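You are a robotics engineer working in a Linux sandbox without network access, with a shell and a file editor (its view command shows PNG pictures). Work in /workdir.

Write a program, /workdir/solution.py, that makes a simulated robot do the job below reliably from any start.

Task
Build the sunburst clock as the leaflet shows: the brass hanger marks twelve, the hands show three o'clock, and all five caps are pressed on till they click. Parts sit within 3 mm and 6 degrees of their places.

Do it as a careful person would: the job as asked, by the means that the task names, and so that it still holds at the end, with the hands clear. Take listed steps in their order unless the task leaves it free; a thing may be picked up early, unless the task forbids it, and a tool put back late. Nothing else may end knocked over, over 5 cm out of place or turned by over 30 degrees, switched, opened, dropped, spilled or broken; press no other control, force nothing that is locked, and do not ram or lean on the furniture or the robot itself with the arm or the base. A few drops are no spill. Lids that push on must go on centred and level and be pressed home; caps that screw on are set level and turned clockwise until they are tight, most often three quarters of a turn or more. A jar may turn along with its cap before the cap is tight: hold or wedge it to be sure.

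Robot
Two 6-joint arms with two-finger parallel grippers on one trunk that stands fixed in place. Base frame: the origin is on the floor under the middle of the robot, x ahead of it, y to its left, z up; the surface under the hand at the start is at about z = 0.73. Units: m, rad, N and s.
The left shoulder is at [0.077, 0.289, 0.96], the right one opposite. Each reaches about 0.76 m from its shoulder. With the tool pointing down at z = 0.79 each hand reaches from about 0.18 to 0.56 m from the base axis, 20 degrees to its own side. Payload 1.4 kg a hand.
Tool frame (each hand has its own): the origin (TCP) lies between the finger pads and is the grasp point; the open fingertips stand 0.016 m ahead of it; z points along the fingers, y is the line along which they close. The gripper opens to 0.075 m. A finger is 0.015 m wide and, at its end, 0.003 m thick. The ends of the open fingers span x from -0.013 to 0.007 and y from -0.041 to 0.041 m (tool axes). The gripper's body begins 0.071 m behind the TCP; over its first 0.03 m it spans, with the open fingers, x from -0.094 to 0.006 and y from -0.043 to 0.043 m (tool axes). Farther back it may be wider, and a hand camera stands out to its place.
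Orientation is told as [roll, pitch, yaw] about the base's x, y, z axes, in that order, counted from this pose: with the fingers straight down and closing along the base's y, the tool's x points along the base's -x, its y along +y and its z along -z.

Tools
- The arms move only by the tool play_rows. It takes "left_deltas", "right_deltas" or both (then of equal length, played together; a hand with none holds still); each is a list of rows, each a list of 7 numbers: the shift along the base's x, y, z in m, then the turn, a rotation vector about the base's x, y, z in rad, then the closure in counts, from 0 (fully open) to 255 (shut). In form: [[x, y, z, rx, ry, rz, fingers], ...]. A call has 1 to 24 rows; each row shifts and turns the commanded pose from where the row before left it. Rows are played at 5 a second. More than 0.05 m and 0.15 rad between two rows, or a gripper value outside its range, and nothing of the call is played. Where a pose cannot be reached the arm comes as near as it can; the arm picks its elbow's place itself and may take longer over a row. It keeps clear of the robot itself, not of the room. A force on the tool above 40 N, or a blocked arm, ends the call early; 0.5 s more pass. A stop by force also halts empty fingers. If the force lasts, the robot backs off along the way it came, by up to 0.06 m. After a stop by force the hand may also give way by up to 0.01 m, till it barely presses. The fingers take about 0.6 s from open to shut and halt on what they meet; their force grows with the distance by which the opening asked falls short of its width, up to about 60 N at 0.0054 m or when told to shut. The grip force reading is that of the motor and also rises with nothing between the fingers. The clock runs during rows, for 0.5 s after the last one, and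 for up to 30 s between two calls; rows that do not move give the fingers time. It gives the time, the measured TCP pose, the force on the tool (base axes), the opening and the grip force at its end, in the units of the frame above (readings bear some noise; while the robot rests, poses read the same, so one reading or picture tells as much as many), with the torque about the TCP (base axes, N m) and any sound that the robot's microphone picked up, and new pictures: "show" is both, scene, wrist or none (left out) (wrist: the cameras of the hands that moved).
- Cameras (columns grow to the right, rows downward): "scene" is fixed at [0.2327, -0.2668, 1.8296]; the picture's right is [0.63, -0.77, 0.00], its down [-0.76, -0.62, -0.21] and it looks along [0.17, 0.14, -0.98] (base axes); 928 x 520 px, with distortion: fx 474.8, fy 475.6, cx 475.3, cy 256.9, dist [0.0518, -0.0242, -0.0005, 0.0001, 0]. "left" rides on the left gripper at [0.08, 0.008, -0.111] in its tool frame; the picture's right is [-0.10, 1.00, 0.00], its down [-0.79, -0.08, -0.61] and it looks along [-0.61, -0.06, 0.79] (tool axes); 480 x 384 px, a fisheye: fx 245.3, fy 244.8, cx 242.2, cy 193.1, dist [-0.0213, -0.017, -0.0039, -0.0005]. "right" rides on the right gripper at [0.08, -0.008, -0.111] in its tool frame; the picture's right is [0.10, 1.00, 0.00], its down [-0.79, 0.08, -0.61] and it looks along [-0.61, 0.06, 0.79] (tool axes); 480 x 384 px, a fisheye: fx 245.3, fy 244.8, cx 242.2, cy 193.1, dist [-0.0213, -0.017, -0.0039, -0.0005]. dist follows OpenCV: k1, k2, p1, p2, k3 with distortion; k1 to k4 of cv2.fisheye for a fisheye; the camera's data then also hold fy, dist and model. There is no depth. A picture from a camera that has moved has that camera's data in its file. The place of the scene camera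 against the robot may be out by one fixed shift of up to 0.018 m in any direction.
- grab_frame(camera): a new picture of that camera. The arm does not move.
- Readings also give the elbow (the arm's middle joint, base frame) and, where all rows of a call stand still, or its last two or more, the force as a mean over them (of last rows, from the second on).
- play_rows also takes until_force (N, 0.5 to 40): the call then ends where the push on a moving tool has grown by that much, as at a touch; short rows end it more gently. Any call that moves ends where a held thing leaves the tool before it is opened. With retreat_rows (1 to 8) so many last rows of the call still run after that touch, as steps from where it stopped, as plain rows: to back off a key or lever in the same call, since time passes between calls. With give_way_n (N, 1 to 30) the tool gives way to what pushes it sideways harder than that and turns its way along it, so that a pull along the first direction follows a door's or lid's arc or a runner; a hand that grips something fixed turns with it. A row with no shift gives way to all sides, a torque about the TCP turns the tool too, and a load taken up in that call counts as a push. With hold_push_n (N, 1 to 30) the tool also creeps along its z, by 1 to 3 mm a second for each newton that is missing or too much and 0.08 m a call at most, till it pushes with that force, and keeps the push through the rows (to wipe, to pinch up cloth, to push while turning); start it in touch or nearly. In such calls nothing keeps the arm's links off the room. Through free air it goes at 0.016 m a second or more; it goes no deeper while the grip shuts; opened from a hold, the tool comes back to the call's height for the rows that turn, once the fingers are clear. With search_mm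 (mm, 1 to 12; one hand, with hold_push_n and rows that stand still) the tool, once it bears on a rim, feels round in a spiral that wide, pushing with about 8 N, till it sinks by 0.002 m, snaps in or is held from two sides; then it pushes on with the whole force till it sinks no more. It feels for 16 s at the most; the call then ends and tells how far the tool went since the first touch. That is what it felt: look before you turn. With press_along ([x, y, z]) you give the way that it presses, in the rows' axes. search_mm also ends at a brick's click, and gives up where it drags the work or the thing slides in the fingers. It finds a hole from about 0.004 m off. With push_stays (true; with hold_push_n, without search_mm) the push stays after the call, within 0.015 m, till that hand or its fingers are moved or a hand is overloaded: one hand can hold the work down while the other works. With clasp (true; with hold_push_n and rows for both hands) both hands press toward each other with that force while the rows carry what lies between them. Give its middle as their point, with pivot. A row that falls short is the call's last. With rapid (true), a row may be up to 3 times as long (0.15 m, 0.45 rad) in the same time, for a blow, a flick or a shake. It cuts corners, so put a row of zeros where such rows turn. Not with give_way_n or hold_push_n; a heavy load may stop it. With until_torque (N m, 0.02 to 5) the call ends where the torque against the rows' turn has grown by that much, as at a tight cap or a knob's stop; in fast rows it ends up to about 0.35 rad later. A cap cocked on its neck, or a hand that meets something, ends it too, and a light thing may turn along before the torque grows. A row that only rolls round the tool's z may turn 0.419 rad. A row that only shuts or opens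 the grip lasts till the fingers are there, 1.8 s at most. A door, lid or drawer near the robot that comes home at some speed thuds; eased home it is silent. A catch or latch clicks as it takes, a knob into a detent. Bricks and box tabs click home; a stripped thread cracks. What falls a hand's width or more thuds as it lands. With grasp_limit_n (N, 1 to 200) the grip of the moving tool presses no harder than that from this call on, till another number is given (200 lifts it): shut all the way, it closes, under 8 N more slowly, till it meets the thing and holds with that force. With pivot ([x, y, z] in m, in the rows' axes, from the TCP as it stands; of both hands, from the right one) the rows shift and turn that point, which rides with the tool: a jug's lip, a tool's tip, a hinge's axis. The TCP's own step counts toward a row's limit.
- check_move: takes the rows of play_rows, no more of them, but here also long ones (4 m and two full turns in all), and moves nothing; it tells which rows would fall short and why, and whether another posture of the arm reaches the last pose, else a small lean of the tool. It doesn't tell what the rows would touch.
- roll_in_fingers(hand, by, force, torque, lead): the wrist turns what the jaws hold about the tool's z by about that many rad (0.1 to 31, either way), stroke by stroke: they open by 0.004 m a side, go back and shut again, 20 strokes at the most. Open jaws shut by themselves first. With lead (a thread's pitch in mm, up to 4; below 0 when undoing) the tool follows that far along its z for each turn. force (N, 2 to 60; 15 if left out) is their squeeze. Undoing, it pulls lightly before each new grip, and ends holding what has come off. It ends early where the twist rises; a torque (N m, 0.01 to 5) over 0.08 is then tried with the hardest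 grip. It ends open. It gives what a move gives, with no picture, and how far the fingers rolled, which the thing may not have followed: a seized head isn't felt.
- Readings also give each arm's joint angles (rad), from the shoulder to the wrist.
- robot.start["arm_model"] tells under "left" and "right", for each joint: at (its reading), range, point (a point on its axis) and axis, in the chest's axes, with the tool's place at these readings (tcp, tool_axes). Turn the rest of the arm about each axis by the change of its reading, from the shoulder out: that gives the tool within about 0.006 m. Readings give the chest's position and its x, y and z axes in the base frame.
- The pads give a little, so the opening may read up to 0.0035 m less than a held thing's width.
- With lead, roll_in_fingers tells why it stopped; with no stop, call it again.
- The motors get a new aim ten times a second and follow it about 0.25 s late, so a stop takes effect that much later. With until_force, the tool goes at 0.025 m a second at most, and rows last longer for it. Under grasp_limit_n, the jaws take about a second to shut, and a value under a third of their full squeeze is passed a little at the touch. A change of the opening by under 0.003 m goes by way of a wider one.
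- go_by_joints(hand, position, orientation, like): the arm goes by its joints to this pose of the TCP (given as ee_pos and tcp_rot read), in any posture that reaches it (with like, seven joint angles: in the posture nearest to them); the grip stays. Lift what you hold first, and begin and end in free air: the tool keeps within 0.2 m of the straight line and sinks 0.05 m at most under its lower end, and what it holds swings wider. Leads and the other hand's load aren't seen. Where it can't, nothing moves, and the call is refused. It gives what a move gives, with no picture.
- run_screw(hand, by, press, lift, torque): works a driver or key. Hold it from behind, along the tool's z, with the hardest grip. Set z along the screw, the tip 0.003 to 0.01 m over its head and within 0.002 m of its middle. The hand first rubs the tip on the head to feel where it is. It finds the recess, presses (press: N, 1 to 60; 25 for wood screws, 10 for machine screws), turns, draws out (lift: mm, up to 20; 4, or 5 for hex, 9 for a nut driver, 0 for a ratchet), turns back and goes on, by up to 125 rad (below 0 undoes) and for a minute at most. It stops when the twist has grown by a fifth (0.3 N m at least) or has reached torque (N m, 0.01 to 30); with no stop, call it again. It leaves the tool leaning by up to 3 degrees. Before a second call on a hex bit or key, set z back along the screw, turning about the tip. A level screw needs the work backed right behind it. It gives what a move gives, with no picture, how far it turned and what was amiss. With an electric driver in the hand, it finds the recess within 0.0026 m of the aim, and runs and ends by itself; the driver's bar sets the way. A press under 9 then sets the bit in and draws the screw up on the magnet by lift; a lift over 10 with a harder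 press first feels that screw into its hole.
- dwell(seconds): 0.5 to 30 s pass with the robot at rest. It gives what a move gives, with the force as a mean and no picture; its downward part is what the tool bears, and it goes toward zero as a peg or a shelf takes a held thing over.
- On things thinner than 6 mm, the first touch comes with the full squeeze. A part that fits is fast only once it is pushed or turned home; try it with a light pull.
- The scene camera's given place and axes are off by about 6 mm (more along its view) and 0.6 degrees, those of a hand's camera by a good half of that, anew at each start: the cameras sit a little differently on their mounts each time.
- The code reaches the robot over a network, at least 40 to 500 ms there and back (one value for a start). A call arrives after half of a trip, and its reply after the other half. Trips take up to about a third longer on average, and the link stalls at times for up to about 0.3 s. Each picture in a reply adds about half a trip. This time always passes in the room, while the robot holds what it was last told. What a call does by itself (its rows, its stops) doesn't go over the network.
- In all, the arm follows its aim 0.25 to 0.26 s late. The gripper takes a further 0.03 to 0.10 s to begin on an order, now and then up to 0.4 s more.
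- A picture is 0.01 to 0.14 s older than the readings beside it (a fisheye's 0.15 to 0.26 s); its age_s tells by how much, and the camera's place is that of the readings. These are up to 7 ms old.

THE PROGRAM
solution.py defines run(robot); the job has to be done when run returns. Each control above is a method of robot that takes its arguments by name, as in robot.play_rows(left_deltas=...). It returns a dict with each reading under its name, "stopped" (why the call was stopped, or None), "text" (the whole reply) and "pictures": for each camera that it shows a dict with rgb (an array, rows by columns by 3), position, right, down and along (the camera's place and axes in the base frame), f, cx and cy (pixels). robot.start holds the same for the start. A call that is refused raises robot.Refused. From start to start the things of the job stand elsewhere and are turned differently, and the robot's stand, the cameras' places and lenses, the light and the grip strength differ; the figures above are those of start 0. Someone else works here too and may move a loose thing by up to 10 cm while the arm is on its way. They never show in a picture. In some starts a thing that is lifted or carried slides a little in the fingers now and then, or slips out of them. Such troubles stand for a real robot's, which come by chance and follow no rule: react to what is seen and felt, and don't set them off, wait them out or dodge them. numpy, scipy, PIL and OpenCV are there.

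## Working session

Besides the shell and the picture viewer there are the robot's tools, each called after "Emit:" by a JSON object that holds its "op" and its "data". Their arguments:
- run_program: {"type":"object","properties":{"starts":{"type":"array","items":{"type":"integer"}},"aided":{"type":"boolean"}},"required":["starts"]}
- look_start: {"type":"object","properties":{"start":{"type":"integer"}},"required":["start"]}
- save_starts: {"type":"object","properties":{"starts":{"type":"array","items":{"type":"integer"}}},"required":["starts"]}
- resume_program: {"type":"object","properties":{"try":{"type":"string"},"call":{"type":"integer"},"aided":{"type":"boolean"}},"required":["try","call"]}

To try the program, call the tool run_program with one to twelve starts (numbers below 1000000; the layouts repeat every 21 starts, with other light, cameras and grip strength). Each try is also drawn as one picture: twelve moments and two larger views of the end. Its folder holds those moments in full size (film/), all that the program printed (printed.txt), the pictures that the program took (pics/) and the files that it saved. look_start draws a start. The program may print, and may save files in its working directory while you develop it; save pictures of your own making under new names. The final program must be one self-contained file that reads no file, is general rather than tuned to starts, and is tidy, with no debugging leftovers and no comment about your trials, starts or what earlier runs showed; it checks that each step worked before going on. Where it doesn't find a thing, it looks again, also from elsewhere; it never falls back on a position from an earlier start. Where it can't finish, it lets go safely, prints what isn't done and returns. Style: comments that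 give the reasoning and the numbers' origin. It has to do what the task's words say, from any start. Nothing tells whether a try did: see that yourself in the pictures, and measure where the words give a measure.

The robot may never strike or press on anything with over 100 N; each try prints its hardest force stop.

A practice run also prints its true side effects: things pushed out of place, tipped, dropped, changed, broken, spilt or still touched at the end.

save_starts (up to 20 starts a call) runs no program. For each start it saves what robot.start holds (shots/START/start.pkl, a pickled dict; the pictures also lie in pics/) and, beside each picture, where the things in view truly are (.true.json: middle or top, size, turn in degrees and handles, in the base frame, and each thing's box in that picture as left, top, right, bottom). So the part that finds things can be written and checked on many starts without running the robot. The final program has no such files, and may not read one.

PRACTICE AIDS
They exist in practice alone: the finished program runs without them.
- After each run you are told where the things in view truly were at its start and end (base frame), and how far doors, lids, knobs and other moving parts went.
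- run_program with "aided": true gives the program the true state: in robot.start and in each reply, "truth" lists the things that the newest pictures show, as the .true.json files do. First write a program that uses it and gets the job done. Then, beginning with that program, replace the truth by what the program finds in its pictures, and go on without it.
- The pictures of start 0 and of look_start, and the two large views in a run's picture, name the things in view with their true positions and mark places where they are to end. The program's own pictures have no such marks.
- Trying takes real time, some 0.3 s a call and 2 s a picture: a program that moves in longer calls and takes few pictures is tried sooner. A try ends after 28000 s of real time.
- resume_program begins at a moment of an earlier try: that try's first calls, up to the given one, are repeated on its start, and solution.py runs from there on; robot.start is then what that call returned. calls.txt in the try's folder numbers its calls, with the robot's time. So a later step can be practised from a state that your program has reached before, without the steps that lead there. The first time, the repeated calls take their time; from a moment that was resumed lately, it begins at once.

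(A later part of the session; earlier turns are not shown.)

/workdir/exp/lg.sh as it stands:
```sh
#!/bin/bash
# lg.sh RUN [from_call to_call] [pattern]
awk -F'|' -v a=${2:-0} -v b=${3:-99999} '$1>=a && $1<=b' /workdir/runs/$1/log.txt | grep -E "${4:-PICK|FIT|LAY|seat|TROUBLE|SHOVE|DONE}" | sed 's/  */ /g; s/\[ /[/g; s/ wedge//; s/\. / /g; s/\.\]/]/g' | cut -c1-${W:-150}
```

Emit:
{"op": "run_program", "data": {"starts": [234,235,236,237,238,239,240,241,242,243,244,245]}}

```text
start 234: the program ran to its end; ended at 1879 s after 974 calls; force stops 0; side effects: none; picture: runs/027_start234/film.png
truly, at the start (base frame, m): padauk clock wedge middle [0.289, -0.23, 0.742], turned 25.0 degrees; maple clock wedge middle [0.277, -0.373, 0.737], turned 87.0 degrees; walnut clock wedge middle [0.305, -0.015, 0.743], turned -21.0 degrees; padauk clock wedge middle [0.501, -0.416, 0.746], turned -87.0 degrees; maple clock wedge middle [0.544, 0.092, 0.746], turned -63.0 degrees; walnut clock wedge middle [0.394, -0.65, 0.737], turned -153.0 degrees; padauk clock wedge middle [0.286, 0.096, 0.737], turned 96.0 degrees; maple clock wedge middle [0.483, -0.536, 0.746], turned 180.0 degrees; walnut clock wedge middle [0.451, 0.089, 0.746], turned -73.0 degrees; padauk clock wedge middle [0.381, -0.397, 0.746], turned -116.0 degrees; maple clock wedge middle [0.433, 0.227, 0.741], turned -180.0 degrees; walnut clock wedge middle [0.53, -0.615, 0.737], turned -16.0 degrees; clock rosette middle [0.655, -0.302, 0.735], turned -68.0 degrees; short hour hand middle [0.565, -0.418, 0.75], turned -90.0 degrees; long minute hand middle [0.597, -0.518, 0.75], turned -90.0 degrees; brass clock cap middle [0.407, -0.039, 0.745], turned 124.0 degrees
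truly, at the end (base frame, m): padauk clock wedge middle [0.521, -0.19, 0.768], turned 0.0 degrees; maple clock wedge middle [0.434, -0.24, 0.768], turned -120.0 degrees; walnut clock wedge middle [0.413, -0.219, 0.768], turned -150.0 degrees; padauk clock wedge middle [0.463, -0.132, 0.768], turned 90.0 degrees; maple clock wedge middle [0.514, -0.219, 0.768], turned -30.0 degrees; walnut clock wedge middle [0.435, -0.14, 0.768], turned 120.0 degrees; padauk clock wedge middle [0.405, -0.191, 0.768], turned 180.0 degrees; maple clock wedge middle [0.413, -0.162, 0.768], turned 150.0 degrees; walnut clock wedge middle [0.493, -0.241, 0.768], turned -60.0 degrees; padauk clock wedge middle [0.463, -0.249, 0.768], turned -90.0 degrees; maple clock wedge middle [0.492, -0.14, 0.768], turned 60.0 degrees; walnut clock wedge middle [0.514, -0.161, 0.768], turned 31.0 degrees; clock rosette middle [0.463, -0.19, 0.78], turned -74.0 degrees; short hour hand middle [0.463, -0.204, 0.789], turned -90.0 degrees; long minute hand middle [0.485, -0.19, 0.798], turned 0.0 degrees; brass clock cap middle [0.383, -0.19, 0.781], turned 120.0 degrees
Going on from a fresh look: the right arm: stopped in row 24 (right hand): the held thing left the tool; the commanded pose is now the measured one
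Going on from a fresh look: the right arm: stopped in row 13 (right hand): the held thing left the tool; the commanded pose is now the measured one
Going on from a fresh look: the left arm: stopped in row 1 (left hand): the held thing left the tool; the commanded pose is now the measured one
Going on from a fresh look: the left arm: stopped in row 5 (left hand): the held thing left the tool; the commanded pose is now the measured one
cpu 40

start 235: the program ran to its end; ended at 2008 s after 945 calls; force stops 0; side effects: none; picture: runs/027_start235/film.png
truly, at the start (base frame, m): padauk clock wedge middle [0.648, 0.117, 0.742], turned 146.0 degrees; maple clock wedge middle [0.409, -0.458, 0.746], turned -125.0 degrees; walnut clock wedge middle [0.667, -0.033, 0.737], turned 89.0 degrees; padauk clock wedge middle [0.676, -0.478, 0.737], turned -49.0 degrees; maple clock wedge middle [0.464, -0.014, 0.746], turned -14.0 degrees; walnut clock wedge middle [0.273, -0.527, 0.737], turned 59.0 degrees; padauk clock wedge middle [0.317, 0.068, 0.746], turned 17.0 degrees; maple clock wedge middle [0.268, -0.358, 0.737], turned -79.0 degrees; walnut clock wedge middle [0.297, 0.208, 0.74], turned -64.0 degrees; padauk clock wedge middle [0.415, -0.627, 0.742], turned 69.0 degrees; maple clock wedge middle [0.483, 0.072, 0.746], turned 0.0 degrees; walnut clock wedge middle [0.483, -0.368, 0.746], turned -180.0 degrees; clock rosette middle [0.65, -0.144, 0.735], turned -172.0 degrees; short hour hand middle [0.565, -0.418, 0.75], turned -90.0 degrees; long minute hand middle [0.597, -0.518, 0.75], turned -90.0 degrees; brass clock cap middle [0.379, 0.223, 0.736], turned 131.0 degrees
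truly, at the end (base frame, m): padauk clock wedge middle [0.521, -0.189, 0.768], turned -1.0 degrees; maple clock wedge middle [0.434, -0.24, 0.768], turned -120.0 degrees; walnut clock wedge middle [0.432, -0.03, 0.746], turned 29.0 degrees; padauk clock wedge middle [0.404, -0.19, 0.768], turned 180.0 degrees; maple clock wedge middle [0.491, -0.139, 0.768], turned 59.0 degrees; walnut clock wedge middle [0.434, -0.14, 0.768], turned 120.0 degrees; padauk clock wedge middle [0.463, -0.248, 0.768], turned -90.0 degrees; maple clock wedge middle [0.514, -0.218, 0.768], turned -30.0 degrees; walnut clock wedge middle [0.492, -0.24, 0.768], turned -60.0 degrees; padauk clock wedge middle [0.462, -0.132, 0.768], turned 90.0 degrees; maple clock wedge middle [0.413, -0.161, 0.768], turned 150.0 degrees; walnut clock wedge middle [0.413, -0.219, 0.768], turned -150.0 degrees; clock rosette middle [0.651, -0.145, 0.735], turned -173.0 degrees; short hour hand middle [0.565, -0.418, 0.75], turned -90.0 degrees; long minute hand middle [0.597, -0.518, 0.75], turned -90.0 degrees; brass clock cap middle [0.379, 0.223, 0.736], turned 131.0 degrees
Going on from a fresh look: the right arm: stopped in row 2 (right hand): the held thing left the tool; the commanded pose is now the measured one
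Going on from a fresh look: the right arm can't get there
Going on from a fresh look: the fingers missed the walnut wedge
Going on from a fresh look: the fingers missed the walnut wedge
Going on from a fresh look: the fingers missed the walnut wedge
Going on from a fresh look: the walnut wedge was left behind
Going on from a fresh look: the left arm: stopped in row 1 (left hand): the held thing left the tool; the commanded pose is now the measured one
Going on from a fresh look: the left arm: stopped in row 5 (left hand): the held thing left the tool; the commanded pose is now the measured one
Not done: walnut wedge at 11
Not done: cap at 12
Not done: cap at 3
Not done: cap at 6
Not done: cap at 9
Not done: rosette on the arbor
Not done: hour hand on the arbor
Not done: minute hand on the arbor
Not done: cap on the arbor
cpu 92

start 236: the program ran to its end; ended at 2125 s after 1151 calls; force stops 0; side effects: none; picture: runs/027_start236/film.png
truly, at the start (base frame, m): padauk clock wedge middle [0.277, 0.124, 0.737], turned 61.0 degrees; maple clock wedge middle [0.354, -0.522, 0.746], turned 53.0 degrees; walnut clock wedge middle [0.368, 0.303, 0.737], turned -124.0 degrees; padauk clock wedge middle [0.489, -0.623, 0.742], turned 87.0 degrees; maple clock wedge middle [0.687, 0.112, 0.737], turned -177.0 degrees; walnut clock wedge middle [0.335, -0.407, 0.746], turned -10.0 degrees; padauk clock wedge middle [0.465, -0.004, 0.746], turned 180.0 degrees; maple clock wedge middle [0.683, -0.564, 0.737], turned 83.0 degrees; walnut clock wedge middle [0.51, 0.218, 0.745], turned 102.0 degrees; padauk clock wedge middle [0.381, -0.629, 0.737], turned 7.0 degrees; maple clock wedge middle [0.414, 0.089, 0.746], turned -24.0 degrees; walnut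 clock wedge middle [0.475, -0.409, 0.746], turned 98.0 degrees; clock rosette middle [0.297, -0.274, 0.735], turned 7.0 degrees; short hour hand middle [0.565, -0.418, 0.75], turned -90.0 degrees; long minute hand middle [0.597, -0.518, 0.75], turned -90.0 degrees; brass clock cap middle [0.543, 0.054, 0.745], turned -31.0 degrees
truly, at the end (base frame, m): padauk clock wedge middle [0.462, -0.132, 0.768], turned 90.0 degrees; maple clock wedge middle [0.413, -0.161, 0.768], turned 150.0 degrees; walnut clock wedge middle [0.513, -0.161, 0.768], turned 30.0 degrees; padauk clock wedge middle [0.521, -0.19, 0.768], turned 0.0 degrees; maple clock wedge middle [0.491, -0.139, 0.768], turned 59.0 degrees; walnut clock wedge middle [0.492, -0.241, 0.768], turned -59.0 degrees; padauk clock wedge middle [0.405, -0.19, 0.768], turned -180.0 degrees; maple clock wedge middle [0.512, -0.22, 0.768], turned -29.0 degrees; walnut clock wedge middle [0.413, -0.22, 0.768], turned -150.0 degrees; padauk clock wedge middle [0.462, -0.248, 0.768], turned -90.0 degrees; maple clock wedge middle [0.434, -0.24, 0.768], turned -120.0 degrees; walnut clock wedge middle [0.434, -0.14, 0.768], turned 120.0 degrees; clock rosette middle [0.463, -0.19, 0.78], turned 81.0 degrees; short hour hand middle [0.463, -0.203, 0.789], turned -90.0 degrees; long minute hand middle [0.485, -0.19, 0.798], turned 0.0 degrees; brass clock cap middle [0.463, -0.27, 0.781], turned -14.0 degrees
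Going on from a fresh look: the fingers didn't get down beside the padauk wedge
Going on from a fresh look: the fingers didn't get down beside the padauk wedge
Going on from a fresh look: the fingers didn't get down beside the lying cap
cpu 45

start 237: the program ran to its end; ended at 1658 s after 981 calls; force stops 0; side effects: none; picture: runs/027_start237/film.png
truly, at the start (base frame, m): padauk clock wedge middle [0.483, -0.012, 0.746], turned 180.0 degrees; maple clock wedge middle [0.357, -0.552, 0.746], turned 102.0 degrees; walnut clock wedge middle [0.293, -0.16, 0.737], turned 124.0 degrees; padauk clock wedge middle [0.668, -0.556, 0.737], turned -106.0 degrees; maple clock wedge middle [0.652, 0.124, 0.74], turned -98.0 degrees; walnut clock wedge middle [0.297, -0.448, 0.742], turned -151.0 degrees; padauk clock wedge middle [0.377, 0.072, 0.746], turned 180.0 degrees; maple clock wedge middle [0.466, -0.472, 0.746], turned -115.0 degrees; walnut clock wedge middle [0.377, 0.156, 0.746], turned 0.0 degrees; padauk clock wedge middle [0.429, -0.657, 0.737], turned -159.0 degrees; maple clock wedge middle [0.522, 0.122, 0.746], turned 135.0 degrees; walnut clock wedge middle [0.483, -0.368, 0.746], turned 180.0 degrees; clock rosette middle [0.674, -0.194, 0.735], turned 18.0 degrees; short hour hand middle [0.565, -0.418, 0.75], turned -90.0 degrees; long minute hand middle [0.597, -0.518, 0.75], turned -90.0 degrees; brass clock cap middle [0.332, 0.237, 0.736], turned 21.0 degrees
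truly, at the end (base frame, m): padauk clock wedge middle [0.463, -0.248, 0.768], turned -90.0 degrees; maple clock wedge middle [0.413, -0.161, 0.768], turned 150.0 degrees; walnut clock wedge middle [0.492, -0.241, 0.768], turned -60.0 degrees; padauk clock wedge middle [0.521, -0.19, 0.768], turned 0.0 degrees; maple clock wedge middle [0.513, -0.219, 0.768], turned -30.0 degrees; walnut clock wedge middle [0.413, -0.219, 0.768], turned -150.0 degrees; padauk clock wedge middle [0.405, -0.19, 0.768], turned 179.0 degrees; maple clock wedge middle [0.434, -0.24, 0.768], turned -120.0 degrees; walnut clock wedge middle [0.513, -0.161, 0.768], turned 30.0 degrees; padauk clock wedge middle [0.463, -0.132, 0.768], turned 90.0 degrees; maple clock wedge middle [0.493, -0.14, 0.768], turned 60.0 degrees; walnut clock wedge middle [0.434, -0.14, 0.768], turned 120.0 degrees; clock rosette middle [0.463, -0.19, 0.78], turned 32.0 degrees; short hour hand middle [0.463, -0.203, 0.789], turned -90.0 degrees; long minute hand middle [0.485, -0.19, 0.798], turned 0.0 degrees; brass clock cap middle [0.383, -0.19, 0.781], turned -9.0 degrees
Going on from a fresh look: the right arm: stopped in row 5 (right hand): the held thing left the tool; the commanded pose is now the measured one
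cpu 41

start 238: the program ran to its end; ended at 1842 s after 1003 calls; force stops 0; side effects: none; picture: runs/027_start238/film.png
truly, at the start (base frame, m): padauk clock wedge middle [0.48, 0.277, 0.737], turned -105.0 degrees; maple clock wedge middle [0.377, -0.536, 0.746], turned 0.0 degrees; walnut clock wedge middle [0.329, -0.02, 0.747], turned -151.0 degrees; padauk clock wedge middle [0.483, -0.452, 0.746], turned 0.0 degrees; maple clock wedge middle [0.661, 0.089, 0.74], turned -123.0 degrees; walnut clock wedge middle [0.307, -0.454, 0.743], turned -176.0 degrees; padauk clock wedge middle [0.377, 0.072, 0.746], turned 180.0 degrees; maple clock wedge middle [0.393, -0.636, 0.737], turned 100.0 degrees; walnut clock wedge middle [0.439, 0.152, 0.746], turned -23.0 degrees; padauk clock wedge middle [0.51, -0.625, 0.74], turned 36.0 degrees; maple clock wedge middle [0.49, 0.016, 0.746], turned 23.0 degrees; walnut clock wedge middle [0.442, -0.362, 0.746], turned -102.0 degrees; clock rosette middle [0.632, -0.397, 0.742], turned -45.0 degrees; short hour hand middle [0.565, -0.418, 0.75], turned -90.0 degrees; long minute hand middle [0.597, -0.518, 0.75], turned -90.0 degrees; brass clock cap middle [0.574, 0.236, 0.736], turned 85.0 degrees
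truly, at the end (base frame, m): padauk clock wedge middle [0.463, -0.132, 0.768], turned 90.0 degrees; maple clock wedge middle [0.434, -0.24, 0.768], turned -120.0 degrees; walnut clock wedge middle [0.492, -0.24, 0.768], turned -59.0 degrees; padauk clock wedge middle [0.463, -0.249, 0.768], turned -90.0 degrees; maple clock wedge middle [0.492, -0.139, 0.768], turned 60.0 degrees; walnut clock wedge middle [0.434, -0.14, 0.768], turned 120.0 degrees; padauk clock wedge middle [0.405, -0.191, 0.768], turned -180.0 degrees; maple clock wedge middle [0.413, -0.162, 0.768], turned 150.0 degrees; walnut clock wedge middle [0.513, -0.162, 0.768], turned 30.0 degrees; padauk clock wedge middle [0.521, -0.191, 0.768], turned 0.0 degrees; maple clock wedge middle [0.513, -0.22, 0.768], turned -29.0 degrees; walnut clock wedge middle [0.413, -0.219, 0.768], turned -150.0 degrees; clock rosette middle [0.463, -0.19, 0.78], turned -68.0 degrees; short hour hand middle [0.463, -0.203, 0.789], turned -90.0 degrees; long minute hand middle [0.486, -0.19, 0.798], turned 0.0 degrees; brass clock cap middle [0.543, -0.19, 0.781], turned 176.0 degrees
Going on from a fresh look: the right arm: stopped in row 5 (right hand): the held thing left the tool; the commanded pose is now the measured one
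Going on from a fresh look: the right arm: stopped in row 5 (right hand): the held thing left the tool; the commanded pose is now the measured one
cpu 45

start 239: the program ran to its end; ended at 1706 s after 915 calls; force stops 0; side effects: none; picture: runs/027_start239/film.png
truly, at the start (base frame, m): padauk clock wedge middle [0.679, 0.151, 0.737], turned -65.0 degrees; maple clock wedge middle [0.331, -0.573, 0.746], turned 98.0 degrees; walnut clock wedge middle [0.274, -0.086, 0.737], turned -74.0 degrees; padauk clock wedge middle [0.418, -0.487, 0.746], turned 79.0 degrees; maple clock wedge middle [0.649, 0.037, 0.742], turned -133.0 degrees; walnut clock wedge middle [0.294, -0.468, 0.742], turned -36.0 degrees; padauk clock wedge middle [0.377, 0.072, 0.746], turned 180.0 degrees; maple clock wedge middle [0.499, -0.62, 0.737], turned 1.0 degrees; walnut clock wedge middle [0.336, 0.236, 0.742], turned -65.0 degrees; padauk clock wedge middle [0.263, -0.356, 0.737], turned -62.0 degrees; maple clock wedge middle [0.488, 0.014, 0.746], turned -57.0 degrees; walnut clock wedge middle [0.483, -0.368, 0.746], turned 180.0 degrees; clock rosette middle [0.67, -0.583, 0.735], turned -39.0 degrees; short hour hand middle [0.565, -0.418, 0.75], turned -90.0 degrees; long minute hand middle [0.597, -0.518, 0.75], turned -90.0 degrees; brass clock cap middle [0.303, 0.037, 0.736], turned -93.0 degrees
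truly, at the end (base frame, m): padauk clock wedge middle [0.521, -0.19, 0.768], turned 0.0 degrees; maple clock wedge middle [0.413, -0.161, 0.768], turned 151.0 degrees; walnut clock wedge middle [0.434, -0.14, 0.768], turned 121.0 degrees; padauk clock wedge middle [0.463, -0.132, 0.768], turned 90.0 degrees; maple clock wedge middle [0.492, -0.14, 0.768], turned 60.0 degrees; walnut clock wedge middle [0.493, -0.24, 0.768], turned -60.0 degrees; padauk clock wedge middle [0.405, -0.19, 0.768], turned -180.0 degrees; maple clock wedge middle [0.434, -0.241, 0.768], turned -120.0 degrees; walnut clock wedge middle [0.513, -0.161, 0.768], turned 30.0 degrees; padauk clock wedge middle [0.463, -0.248, 0.768], turned -90.0 degrees; maple clock wedge middle [0.514, -0.219, 0.768], turned -30.0 degrees; walnut clock wedge middle [0.413, -0.219, 0.768], turned -150.0 degrees; clock rosette middle [0.463, -0.19, 0.78], turned -63.0 degrees; short hour hand middle [0.463, -0.203, 0.789], turned -90.0 degrees; long minute hand middle [0.486, -0.19, 0.798], turned 0.0 degrees; brass clock cap middle [0.463, -0.27, 0.781], turned -93.0 degrees
Going on from a fresh look: the right arm: stopped in row 18 (right hand): the held thing left the tool; the commanded pose is now the measured one
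cpu 47

start 240: the program ran to its end; ended at 1443 s after 887 calls; force stops 0; side effects: none; picture: runs/027_start240/film.png
truly, at the start (base frame, m): padauk clock wedge middle [0.483, -0.012, 0.746], turned 180.0 degrees; maple clock wedge middle [0.35, -0.521, 0.746], turned 126.0 degrees; walnut clock wedge middle [0.377, -0.012, 0.746], turned 0.0 degrees; padauk clock wedge middle [0.333, -0.4, 0.746], turned 46.0 degrees; maple clock wedge middle [0.517, 0.15, 0.746], turned 38.0 degrees; walnut clock wedge middle [0.322, -0.645, 0.737], turned 80.0 degrees; padauk clock wedge middle [0.377, 0.072, 0.746], turned 180.0 degrees; maple clock wedge middle [0.468, -0.479, 0.746], turned 177.0 degrees; walnut clock wedge middle [0.337, 0.159, 0.746], turned -113.0 degrees; padauk clock wedge middle [0.498, -0.609, 0.741], turned 172.0 degrees; maple clock wedge middle [0.272, -0.133, 0.737], turned 64.0 degrees; walnut clock wedge middle [0.483, -0.368, 0.746], turned 180.0 degrees; clock rosette middle [0.659, -0.193, 0.735], turned 143.0 degrees; short hour hand middle [0.565, -0.418, 0.75], turned -90.0 degrees; long minute hand middle [0.597, -0.518, 0.75], turned -90.0 degrees; brass clock cap middle [0.664, -0.078, 0.736], turned -76.0 degrees
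truly, at the end (base frame, m): padauk clock wedge middle [0.404, -0.19, 0.768], turned 180.0 degrees; maple clock wedge middle [0.413, -0.161, 0.768], turned 149.0 degrees; walnut clock wedge middle [0.492, -0.24, 0.768], turned -60.0 degrees; padauk clock wedge middle [0.463, -0.132, 0.768], turned 90.0 degrees; maple clock wedge middle [0.492, -0.139, 0.768], turned 60.0 degrees; walnut clock wedge middle [0.513, -0.161, 0.768], turned 30.0 degrees; padauk clock wedge middle [0.462, -0.248, 0.768], turned -89.0 degrees; maple clock wedge middle [0.433, -0.24, 0.768], turned -120.0 degrees; walnut clock wedge middle [0.434, -0.14, 0.768], turned 120.0 degrees; padauk clock wedge middle [0.521, -0.191, 0.768], turned 1.0 degrees; maple clock wedge middle [0.513, -0.219, 0.768], turned -30.0 degrees; walnut clock wedge middle [0.413, -0.219, 0.768], turned -150.0 degrees; clock rosette middle [0.463, -0.19, 0.78], turned 160.0 degrees; short hour hand middle [0.463, -0.203, 0.789], turned -90.0 degrees; long minute hand middle [0.485, -0.19, 0.798], turned 0.0 degrees; brass clock cap middle [0.463, -0.19, 0.81], turned -45.0 degrees
Going on from a fresh look: the fingers missed the walnut wedge
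Going on from a fresh look: the fingers missed the walnut wedge
cpu 39

start 241: the program ran to its end; ended at 1765 s after 985 calls; force stops 0; side effects: none; picture: runs/027_start241/film.png
truly, at the start (base frame, m): padauk clock wedge middle [0.679, 0.027, 0.737], turned -58.0 degrees; maple clock wedge middle [0.379, -0.747, 0.737], turned -18.0 degrees; walnut clock wedge middle [0.328, -0.105, 0.746], turned 103.0 degrees; padauk clock wedge middle [0.483, -0.552, 0.746], turned 0.0 degrees; maple clock wedge middle [0.483, 0.056, 0.746], turned 180.0 degrees; walnut clock wedge middle [0.281, -0.37, 0.737], turned 84.0 degrees; padauk clock wedge middle [0.316, -0.017, 0.744], turned 178.0 degrees; maple clock wedge middle [0.349, -0.646, 0.746], turned -160.0 degrees; walnut clock wedge middle [0.408, 0.19, 0.737], turned 167.0 degrees; padauk clock wedge middle [0.377, -0.552, 0.746], turned 180.0 degrees; maple clock wedge middle [0.51, -0.054, 0.746], turned 164.0 degrees; walnut clock wedge middle [0.483, -0.468, 0.746], turned 180.0 degrees; clock rosette middle [0.594, -0.139, 0.744], turned -4.0 degrees; short hour hand middle [0.565, -0.518, 0.75], turned -90.0 degrees; long minute hand middle [0.597, -0.618, 0.75], turned -90.0 degrees; brass clock cap middle [0.659, -0.094, 0.736], turned 159.0 degrees
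truly, at the end (base frame, m): padauk clock wedge middle [0.463, -0.348, 0.768], turned -90.0 degrees; maple clock wedge middle [0.513, -0.32, 0.768], turned -30.0 degrees; walnut clock wedge middle [0.492, -0.34, 0.768], turned -60.0 degrees; padauk clock wedge middle [0.521, -0.291, 0.768], turned 0.0 degrees; maple clock wedge middle [0.492, -0.24, 0.768], turned 60.0 degrees; walnut clock wedge middle [0.434, -0.239, 0.768], turned 120.0 degrees; padauk clock wedge middle [0.463, -0.232, 0.768], turned 90.0 degrees; maple clock wedge middle [0.434, -0.34, 0.768], turned -120.0 degrees; walnut clock wedge middle [0.513, -0.261, 0.768], turned 30.0 degrees; padauk clock wedge middle [0.404, -0.29, 0.768], turned -180.0 degrees; maple clock wedge middle [0.413, -0.262, 0.768], turned 150.0 degrees; walnut clock wedge middle [0.413, -0.319, 0.768], turned -150.0 degrees; clock rosette middle [0.463, -0.29, 0.78], turned 0.0 degrees; short hour hand middle [0.463, -0.303, 0.789], turned -90.0 degrees; long minute hand middle [0.485, -0.29, 0.798], turned 0.0 degrees; brass clock cap middle [0.463, -0.29, 0.81], turned -168.0 degrees
Going on from a fresh look: the fingers missed the padauk wedge
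cpu 41

start 242: the program ran to its end; ended at 1888 s after 1010 calls; force stops 0; side effects: none; picture: runs/027_start242/film.png
truly, at the start (base frame, m): padauk clock wedge middle [0.526, 0.007, 0.746], turned 50.0 degrees; maple clock wedge middle [0.35, -0.609, 0.741], turned 156.0 degrees; walnut clock wedge middle [0.655, -0.059, 0.742], turned -178.0 degrees; padauk clock wedge middle [0.664, -0.212, 0.737], turned -97.0 degrees; maple clock wedge middle [0.464, 0.225, 0.744], turned -88.0 degrees; walnut clock wedge middle [0.28, -0.268, 0.737], turned 96.0 degrees; padauk clock wedge middle [0.316, 0.152, 0.744], turned 136.0 degrees; maple clock wedge middle [0.287, -0.434, 0.737], turned -106.0 degrees; walnut clock wedge middle [0.285, -0.013, 0.737], turned 100.0 degrees; padauk clock wedge middle [0.397, -0.467, 0.746], turned -85.0 degrees; maple clock wedge middle [0.664, 0.156, 0.737], turned 86.0 degrees; walnut clock wedge middle [0.483, -0.368, 0.746], turned 180.0 degrees; clock rosette middle [0.656, -0.383, 0.735], turned 160.0 degrees; short hour hand middle [0.565, -0.418, 0.75], turned -90.0 degrees; long minute hand middle [0.597, -0.518, 0.75], turned -90.0 degrees; brass clock cap middle [0.375, 0.239, 0.736], turned 130.0 degrees
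truly, at the end (base frame, m): padauk clock wedge middle [0.522, -0.19, 0.768], turned 1.0 degrees; maple clock wedge middle [0.413, -0.162, 0.768], turned 151.0 degrees; walnut clock wedge middle [0.513, -0.162, 0.768], turned 31.0 degrees; padauk clock wedge middle [0.463, -0.133, 0.768], turned 90.0 degrees; maple clock wedge middle [0.491, -0.14, 0.768], turned 60.0 degrees; walnut clock wedge middle [0.493, -0.241, 0.768], turned -60.0 degrees; padauk clock wedge middle [0.405, -0.191, 0.768], turned -179.0 degrees; maple clock wedge middle [0.435, -0.242, 0.768], turned -120.0 degrees; walnut clock wedge middle [0.434, -0.141, 0.768], turned 121.0 degrees; padauk clock wedge middle [0.464, -0.249, 0.768], turned -90.0 degrees; maple clock wedge middle [0.514, -0.219, 0.768], turned -30.0 degrees; walnut clock wedge middle [0.414, -0.22, 0.768], turned -149.0 degrees; clock rosette middle [0.464, -0.19, 0.78], turned 131.0 degrees; short hour hand middle [0.463, -0.204, 0.789], turned -90.0 degrees; long minute hand middle [0.486, -0.191, 0.798], turned 0.0 degrees; brass clock cap middle [0.464, -0.271, 0.781], turned -110.0 degrees
Going on from a fresh look: the right arm: stopped in row 9 (right hand): the held thing left the tool; the commanded pose is now the measured one
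Going on from a fresh look: the right arm: stopped in row 5 (right hand): the held thing left the tool; the commanded pose is now the measured one
cpu 41

start 243: the program ran to its end; ended at 1719 s after 985 calls; force stops 0; side effects: none; picture: runs/027_start243/film.png
truly, at the start (base frame, m): padauk clock wedge middle [0.48, 0.248, 0.737], turned -12.0 degrees; maple clock wedge middle [0.36, -0.621, 0.746], turned -39.0 degrees; walnut clock wedge middle [0.455, -0.061, 0.746], turned 151.0 degrees; padauk clock wedge middle [0.655, -0.572, 0.737], turned -94.0 degrees; maple clock wedge middle [0.678, 0.047, 0.737], turned -85.0 degrees; walnut clock wedge middle [0.377, -0.418, 0.746], turned 0.0 degrees; padauk clock wedge middle [0.285, -0.034, 0.737], turned 74.0 degrees; maple clock wedge middle [0.478, -0.66, 0.743], turned -117.0 degrees; walnut clock wedge middle [0.335, 0.142, 0.746], turned -114.0 degrees; padauk clock wedge middle [0.377, -0.502, 0.746], turned 180.0 degrees; maple clock wedge middle [0.485, 0.076, 0.746], turned -3.0 degrees; walnut clock wedge middle [0.646, -0.456, 0.74], turned 95.0 degrees; clock rosette middle [0.67, -0.084, 0.735], turned 95.0 degrees; short hour hand middle [0.565, -0.468, 0.75], turned -90.0 degrees; long minute hand middle [0.597, -0.568, 0.75], turned -90.0 degrees; brass clock cap middle [0.62, -0.021, 0.745], turned -16.0 degrees
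truly, at the end (base frame, m): padauk clock wedge middle [0.463, -0.298, 0.768], turned -90.0 degrees; maple clock wedge middle [0.513, -0.268, 0.768], turned -30.0 degrees; walnut clock wedge middle [0.433, -0.19, 0.768], turned 120.0 degrees; padauk clock wedge middle [0.52, -0.24, 0.768], turned 0.0 degrees; maple clock wedge middle [0.434, -0.29, 0.768], turned -120.0 degrees; walnut clock wedge middle [0.492, -0.29, 0.768], turned -60.0 degrees; padauk clock wedge middle [0.462, -0.181, 0.768], turned 90.0 degrees; maple clock wedge middle [0.412, -0.211, 0.768], turned 150.0 degrees; walnut clock wedge middle [0.412, -0.268, 0.768], turned -149.0 degrees; padauk clock wedge middle [0.404, -0.24, 0.768], turned -180.0 degrees; maple clock wedge middle [0.491, -0.189, 0.768], turned 60.0 degrees; walnut clock wedge middle [0.512, -0.21, 0.768], turned 30.0 degrees; clock rosette middle [0.462, -0.24, 0.78], turned 81.0 degrees; short hour hand middle [0.462, -0.253, 0.789], turned -90.0 degrees; long minute hand middle [0.485, -0.24, 0.798], turned 0.0 degrees; brass clock cap middle [0.542, -0.239, 0.781], turned 29.0 degrees
Going on from a fresh look: the left arm: stopped in row 13 (left hand): the held thing left the tool; the commanded pose is now the measured one
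Going on from a fresh look: the right arm: stopped in row 2 (right hand): the held thing left the tool; the commanded pose is now the measured one
cpu 46

start 244: the program ran to its end; ended at 1429 s after 880 calls; force stops 0; side effects: none; picture: runs/027_start244/film.png
truly, at the start (base frame, m): padauk clock wedge middle [0.483, -0.012, 0.746], turned 180.0 degrees; maple clock wedge middle [0.326, -0.588, 0.747], turned -93.0 degrees; walnut clock wedge middle [0.377, -0.012, 0.746], turned 0.0 degrees; padauk clock wedge middle [0.482, -0.433, 0.746], turned 125.0 degrees; maple clock wedge middle [0.483, 0.156, 0.746], turned 180.0 degrees; walnut clock wedge middle [0.377, -0.368, 0.746], turned 0.0 degrees; padauk clock wedge middle [0.377, 0.221, 0.743], turned -179.0 degrees; maple clock wedge middle [0.481, -0.582, 0.746], turned -129.0 degrees; walnut clock wedge middle [0.284, 0.173, 0.737], turned -86.0 degrees; padauk clock wedge middle [0.301, -0.274, 0.737], turned 96.0 degrees; maple clock wedge middle [0.676, 0.153, 0.737], turned 172.0 degrees; walnut clock wedge middle [0.348, -0.446, 0.746], turned -13.0 degrees; clock rosette middle [0.674, -0.398, 0.735], turned -87.0 degrees; short hour hand middle [0.565, -0.418, 0.75], turned -90.0 degrees; long minute hand middle [0.597, -0.518, 0.75], turned -90.0 degrees; brass clock cap middle [0.653, -0.163, 0.736], turned -24.0 degrees
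truly, at the end (base frame, m): padauk clock wedge middle [0.463, -0.249, 0.768], turned -90.0 degrees; maple clock wedge middle [0.513, -0.219, 0.768], turned -30.0 degrees; walnut clock wedge middle [0.513, -0.161, 0.768], turned 30.0 degrees; padauk clock wedge middle [0.405, -0.19, 0.768], turned -180.0 degrees; maple clock wedge middle [0.413, -0.162, 0.768], turned 150.0 degrees; walnut clock wedge middle [0.434, -0.14, 0.768], turned 120.0 degrees; padauk clock wedge middle [0.522, -0.19, 0.768], turned 0.0 degrees; maple clock wedge middle [0.434, -0.24, 0.768], turned -120.0 degrees; walnut clock wedge middle [0.413, -0.219, 0.768], turned -150.0 degrees; padauk clock wedge middle [0.463, -0.132, 0.768], turned 90.0 degrees; maple clock wedge middle [0.491, -0.14, 0.768], turned 60.0 degrees; walnut clock wedge middle [0.492, -0.24, 0.768], turned -61.0 degrees; clock rosette middle [0.463, -0.19, 0.78], turned 2.0 degrees; short hour hand middle [0.463, -0.203, 0.789], turned -91.0 degrees; long minute hand middle [0.485, -0.191, 0.798], turned -1.0 degrees; brass clock cap middle [0.463, -0.19, 0.81], turned -144.0 degrees
Going on from a fresh look: the left arm: stopped in row 13 (left hand): the held thing left the tool; the commanded pose is now the measured one
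cpu 35

start 245: the program ran to its end; ended at 1463 s after 870 calls; force stops 0; side effects: none; picture: runs/027_start245/film.png
truly, at the start (base frame, m): padauk clock wedge middle [0.6, -0.021, 0.746], turned 162.0 degrees; maple clock wedge middle [0.337, -0.608, 0.741], turned 148.0 degrees; walnut clock wedge middle [0.314, -0.021, 0.744], turned 12.0 degrees; padauk clock wedge middle [0.483, -0.452, 0.746], turned 0.0 degrees; maple clock wedge middle [0.677, 0.164, 0.737], turned -37.0 degrees; walnut clock wedge middle [0.288, -0.295, 0.737], turned -94.0 degrees; padauk clock wedge middle [0.29, -0.17, 0.737], turned 75.0 degrees; maple clock wedge middle [0.504, -0.561, 0.746], turned -177.0 degrees; walnut clock wedge middle [0.345, 0.1, 0.746], turned -172.0 degrees; padauk clock wedge middle [0.345, -0.403, 0.746], turned -147.0 degrees; maple clock wedge middle [0.476, 0.022, 0.746], turned 153.0 degrees; walnut clock wedge middle [0.483, -0.368, 0.746], turned 180.0 degrees; clock rosette middle [0.666, -0.123, 0.735], turned -120.0 degrees; short hour hand middle [0.565, -0.418, 0.75], turned -90.0 degrees; long minute hand middle [0.597, -0.518, 0.75], turned -90.0 degrees; brass clock cap middle [0.441, 0.304, 0.736], turned -22.0 degrees
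truly, at the end (base frame, m): padauk clock wedge middle [0.521, -0.19, 0.768], turned 0.0 degrees; maple clock wedge middle [0.413, -0.161, 0.768], turned 150.0 degrees; walnut clock wedge middle [0.434, -0.139, 0.768], turned 120.0 degrees; padauk clock wedge middle [0.462, -0.132, 0.768], turned 90.0 degrees; maple clock wedge middle [0.514, -0.219, 0.768], turned -30.0 degrees; walnut clock wedge middle [0.492, -0.241, 0.768], turned -60.0 degrees; padauk clock wedge middle [0.463, -0.248, 0.768], turned -90.0 degrees; maple clock wedge middle [0.434, -0.24, 0.768], turned -120.0 degrees; walnut clock wedge middle [0.513, -0.161, 0.768], turned 30.0 degrees; padauk clock wedge middle [0.405, -0.19, 0.768], turned -180.0 degrees; maple clock wedge middle [0.491, -0.14, 0.768], turned 60.0 degrees; walnut clock wedge middle [0.412, -0.219, 0.768], turned -149.0 degrees; clock rosette middle [0.463, -0.19, 0.78], turned -150.0 degrees; short hour hand middle [0.463, -0.203, 0.789], turned -90.0 degrees; long minute hand middle [0.485, -0.19, 0.798], turned 0.0 degrees; brass clock cap middle [0.463, -0.11, 0.781], turned -98.0 degrees
Going on from a fresh look: the walnut wedge was left behind
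Going on from a fresh look: the right arm: stopped in row 5 (right hand): the held thing left the tool; the commanded pose is now the measured one
cpu 33
```

```bash
cd /workdir; ls runs/027_start234 runs/027_start234/film; W=175 exp/lg.sh 027_start235 480 9999 "PICK|SHOVE|TROUB|LAY|FIT|DONE|gripped|hole|seen|no longer" | head -130
```

```text
runs/027_start234:
calls.txt
film
film.png
log.pkl
log.txt
pics
printed.txt
s
solution.py

runs/027_start234/film:
00_0s.png
01_53s.png
02_114s.png
03_171s.png
04_275s.png
05_432s.png
06_661s.png
07_861s.png
08_1069s.png
09_1254s.png
10_1542s.png
11_1879s.png
501|978 DONE walnut at 5 [0 0 0 0 0 0]
501|978 PICK walnut [294.3 201 740.8] right cost 4.58 risk 0.58 lean 22.0 turn 0.0 z 1.5 w 43.0 57.0
504|984 hole 0.45
504|984 seen walnut 0.79 [-0 1.1 -0.1 3 -2.3 0.3]
509|993 gripped 43.9 [1 -0.1 -0.6]
511|995 LAY walnut [400 20 739] cost 2.09 onward 1.07 spare 47.75
517|1007 PICK walnut [397.4 18.8 745.5] right cost 1.05 risk 0.51 direct fine lean 0.0 turn 0.0 z 8.0 w 43.0 57.0
521|1019 hole 0.33
521|1019 seen walnut 0.64 [0.1 3.4 1.1 0.7 -0.5 0.2]
526|1029 gripped 38.4 [-0.1 -0.5 -1.4]
528|1031 FIT walnut at 2 0.51
561|1093 DONE walnut at 2 [0 0 0 0 0 0]
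561|1093 SHOVE walnut [663.1 -19.1 736.3] right risk 13.77 gain 4.21 [0.2 -45 0 ] 11.0 lean 45.0 1.84
564|1102 seen walnut 0.61 [-0.8 1.6 0.9 0.2 0.9 -0.2]
572|1119 seen walnut 0.59 [4.9 7.9 -0.4 -0.2 -0.5 -0.2]
572|1119 SHOVE walnut [667.2 -54.6 736.8] right risk 9.44 gain 0.67 [-8.3 2.2 -29.1] 11.0 lean 40.0 1.43
575|1127 hole 0.31
575|1127 seen walnut 0.84 [0 1 0.2 -0.4 -0 -0.2]
579|1135 hole 0.38
579|1135 seen walnut 0.82 [-11.9 -2.4 -0.3 0.6 0.2 11.9]
579|1135 SHOVE walnut [643.8 -53.4 736.7] right risk inf gain 6.7 [11.5 -9.7 0 ] 6.0 lean 35.0 2.35
583|1148 hole 0.18
583|1148 seen walnut 0.66 [1.5 -0.7 -0.5 0.4 -0.3 0.2]
590|1162 hole 0.4
590|1162 seen walnut 0.86 [2.1 3.2 0.6 -0.4 0 -2.9]
590|1162 PICK walnut [658.4 -60.3 736.8] right cost 11.37 risk 7.37 lean 45.86 turn 0.0 z 1.48 w 40.0 54.0
593|1167 hole 0.16
593|1167 seen walnut 0.73 [-0.4 2.4 0.7 -0.4 -0.4 -0.3]
593|1167 no longer fits
593|1167 SHOVE walnut [657.9 -57.9 737.5] right risk 8.83 gain -3.75 [46.8 -17.7 0 ] 11.0 lean 40.0 1.37
596|1178 hole 0.22
596|1178 seen walnut 0.22 [13.6 14 0.1 0.3 0.6 -2.1]
596|1178 SHOVE walnut [681.7 -10.6 736.4] right risk inf gain 7.24 [-21.2 -50.8 0 ] 11.0 lean 55.0 3.22
599|1191 seen walnut 0.74 [-0.9 3.1 0.5 -1.4 0.6 -1 ]
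604|1201 seen walnut 0.61 [3.6 2.7 -0 0.8 -0.4 0.8]
604|1201 SHOVE walnut [663.2 -55.5 737 ] right risk 10.38 gain 1.48 [-15 0.1 0 ] 11.0 lean 45.0 1.74
607|1209 hole 0.54
607|1209 seen walnut 0.88 [-0.4 1.2 0.8 0.4 -0 0.2]
611|1216 hole 0.4
611|1216 seen walnut 0.88 [4.1 -1 -1.2 -0.6 0.2 2.6]
611|1216 SHOVE walnut [652.5 -55.4 736.7] right risk inf gain 5.86 [-5.1 -14.1 0 ] 11.0 lean 45.0 1.58
614|1224 hole 0.23
614|1224 seen walnut 0.8 [-0 0 0 0.3 0.1 0.3]
620|1235 seen walnut 0.64 [1.8 3.9 -0.1 0.6 -0.6 -0.2]
620|1235 SHOVE walnut [649 -65.6 736.3] right risk inf gain 5.93 [11.8 -5.8 -12.6] 11.0 lean 35.0 2.01
624|1249 hole 0.36
624|1249 seen walnut 0.84 [0.3 -0.6 0.1 0.3 0.4 -0 ]
629|1258 hole 0.15
629|1258 seen walnut 0.85 [-2.6 2 -0.3 -0 -0.3 2.6]
629|1258 PICK walnut [656.3 -69.2 736.1] right cost 11.44 risk 7.44 lean 45.86 turn -10.0 z 1.48 w 39.49 53.49
632|1264 hole 0.39
632|1264 seen walnut 0.61 [-2.1 1.7 1.4 -0.8 -0.1 0.6]
637|1275 gripped 30.2 [2.4 2.1 1.3]
637|1275 TROUBLE the fingers missed the walnut
640|1278 PICK walnut [654.4 -67.4 737.7] right cost 12.95 risk 8.95 lean 45.86 turn -10.0 z 1.48 w 39.49 53.49
643|1283 hole 0.23
643|1283 seen walnut 0.48 [9.4 26.8 -0.4 -0 -0 1.7]
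643|1283 SHOVE walnut [664.1 -40.7 737.3] right risk 13.65 gain 4.51 [-16.3 -31 0 ] 11.0 lean 50.0 1.97
647|1298 seen walnut 0.77 [6.3 2.6 -1.6 0.2 1.4 11.1]
647|1298 SHOVE walnut [672.8 -39.1 735.8] right risk inf gain 5.14 [3.1 -29.8 0 ] 11.0 lean 45.0 1.73
649|1302 seen walnut 0.63 [-0.2 -1.4 0.8 0.3 -0.8 0.1]
653|1310 hole 0.47
653|1310 seen walnut 0.75 [1.3 4.3 -0.1 -1 -0.4 0.9]
653|1310 SHOVE walnut [677.1 -66 736.6] right risk 8.21 gain 2.87 [32.1 -22.1 -37.9] 11.0 lean 50.0 1.93
657|1326 hole 0.23
657|1326 seen walnut 0.89 [0.1 -0.7 -0.3 1 0.4 0.2]
662|1336 hole 0.22
662|1336 seen walnut 0.72 [-2.7 2 0.9 -0.4 -0.8 -7.4]
662|1336 SHOVE walnut [698.4 -80.8 736.9] right risk inf gain 5.91 [-37.5 28.7 46.3] 11.0 lean 55.0 2.35
666|1352 hole 0.34
666|1352 seen walnut 0.76 [-0.7 3.9 0.1 0.3 0.8 0.6]
671|1362 hole 0.66
671|1362 seen walnut 0.41 [-1.2 -1.5 0.5 -0.6 -0.3 -29.2]
671|1362 SHOVE walnut [659 -54.3 737.7] right risk 10.39 gain 1.5 [0.9 -25 0 ] 11.0 lean 40.0 1.46
674|1371 seen walnut 0.36 [0.1 -0.2 -0.8 0.1 0.3 0.3]
679|1381 hole 0.25
679|1381 seen walnut 0.48 [-3.5 15.6 -1.6 2.8 0.4 2.4]
679|1381 SHOVE walnut [657 -64.6 734.9] right risk inf gain 4.4 [1.2 -14.9 0 ] 11.0 lean 40.0 1.33
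682|1389 seen walnut 0.53 [15.6 1.8 1.5 -2.3 -0.6 -1.3]
682|1389 SHOVE walnut [672.3 -62.4 736.7] right risk 10.0 gain 1.36 [-18.8 11.3 21.1] 11.0 lean 50.0 1.99
684|1394 hole 0.44
684|1394 seen walnut 0.75 [8.3 18.1 0.6 -0 0.2 -0.4]
684|1394 SHOVE walnut [680.6 -44.2 737.3] right risk inf gain 6.52 [22.3 -20 0 ] 11.0 lean 45.0 1.59
687|1406 hole 0.28
687|1406 seen walnut 0.84 [0.4 -2.7 -1.2 -0.4 -0.9 -0.5]
692|1416 hole 0.35
692|1416 seen walnut 0.73 [-5.6 -0.4 0.4 0.5 0.6 13.2]
692|1416 SHOVE walnut [700 -69 736.5] right risk inf gain 7.69 [-49.7 5.8 0 ] 11.0 lean 55.0 2.49
696|1432 hole 0.39
696|1432 seen walnut 0.74 [-0.5 2.5 0.4 -0.3 0.2 0.2]
700|1440 hole 0.39
700|1440 seen walnut 0.85 [3.5 -0.5 0.1 0.2 0 2 ]
700|1440 PICK walnut [653.8 -61.4 737 ] right cost 11.93 risk 7.93 lean 45.86 turn -10.0 z 1.48 w 39.49 53.49
704|1452 hole 0.21
704|1452 seen walnut 0.65 [0 -2.3 0.2 -0.5 -0.2 -0.2]
708|1460 gripped 30.2 [1.9 0.4 2.1]
708|1460 TROUBLE the fingers missed the walnut
711|1463 PICK walnut [653.7 -63.6 737.3] right cost 13.3 risk 9.3 lean 45.86 turn -10.0 z 1.48 w 39.49 53.49
714|1467 hole 0.18
714|1467 seen walnut 0.23 [-0.8 5.8 0.4 -0.7 -0.5 10.9]
718|1480 SHOVE walnut [669.4 -26.4 736.4] right risk inf gain 7.33 [-16 -19.2 0 ] 11.0 lean 55.0 2.44
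724|1498 hole 0.49
724|1498 seen walnut 0.75 [-2.1 0.3 0.2 1.4 0.8 1.6]
729|1508 seen walnut 0.59 [2.3 1.5 0.1 0 -0 -0.3]
729|1508 SHOVE walnut [653.9 -44.1 736.5] right risk 8.83 gain -2.26 [54.8 -43.5 0 ] 11.0 lean 50.0 1.89
732|1516 seen walnut 0.87 [-0.2 -0 0.3 0.1 -0.2 0.8]
738|1529 hole 0.44
738|1529 seen walnut 0.82 [-0.5 6.2 0.1 -0.1 -0 5.9]
738|1529 SHOVE walnut [709.5 -81.7 737 ] right risk inf gain 6.53 [-51 31.6 0 ] 11.0 lean 55.0 2.31
741|1538 hole 0.55
741|1538 seen walnut 0.73 [0.1 1.3 -0.2 -0.4 -0.3 -0.2]
746|1548 hole 0.37
746|1548 seen walnut 0.86 [2.4 -0.9 0.6 0 0.3 -0.5]
746|1548 PICK walnut [660.9 -49.6 737.5] right cost 12.04 risk 8.04 lean 45.86 turn 10.0 z 1.48 w 33.58 47.58
750|1560 hole 0.26
750|1560 seen walnut 0.81 [0.4 -2 -0.2 0.5 -0.2 -0.3]
753|1566 gripped 25.6 [-1.5 0.1 0.4]
753|1566 TROUBLE the fingers missed the walnut
756|1569 SHOVE walnut [661.1 -51.6 737.2] right risk 9.38 gain -2.49 [50.4 -32.5 0 ] 11.0 lean 40.0 1.45
759|1578 hole 0.27
759|1578 seen walnut 0.82 [12.7 11.8 -1.1 0 -0.2 -17.5]
759|1578 SHOVE walnut [670.2 -38.6 736.1] right risk inf gain 5.5 [-19.1 -5.9 0 ] 11.0 lean 55.0 2.45
762|1591 hole 0.26
762|1591 seen walnut 0.83 [-0.4 3.2 1.1 -0.2 0 0.2]
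766|1598 hole 0.64
766|1598 seen walnut 0.8 [3.4 -1 -0.1 0.1 -0 0.8]
766|1598 SHOVE walnut [654.2 -42.3 737.1] right risk 8.73 gain -1.35 [32.9 -53.6 -63.2] 11.0 lean 45.0 1.85
770|1614 hole 0.16
770|1614 seen walnut 0.89 [0.6 -1.1 -0.9 0.5 -0.2 -0.2]
775|1625 hole 0.5
```

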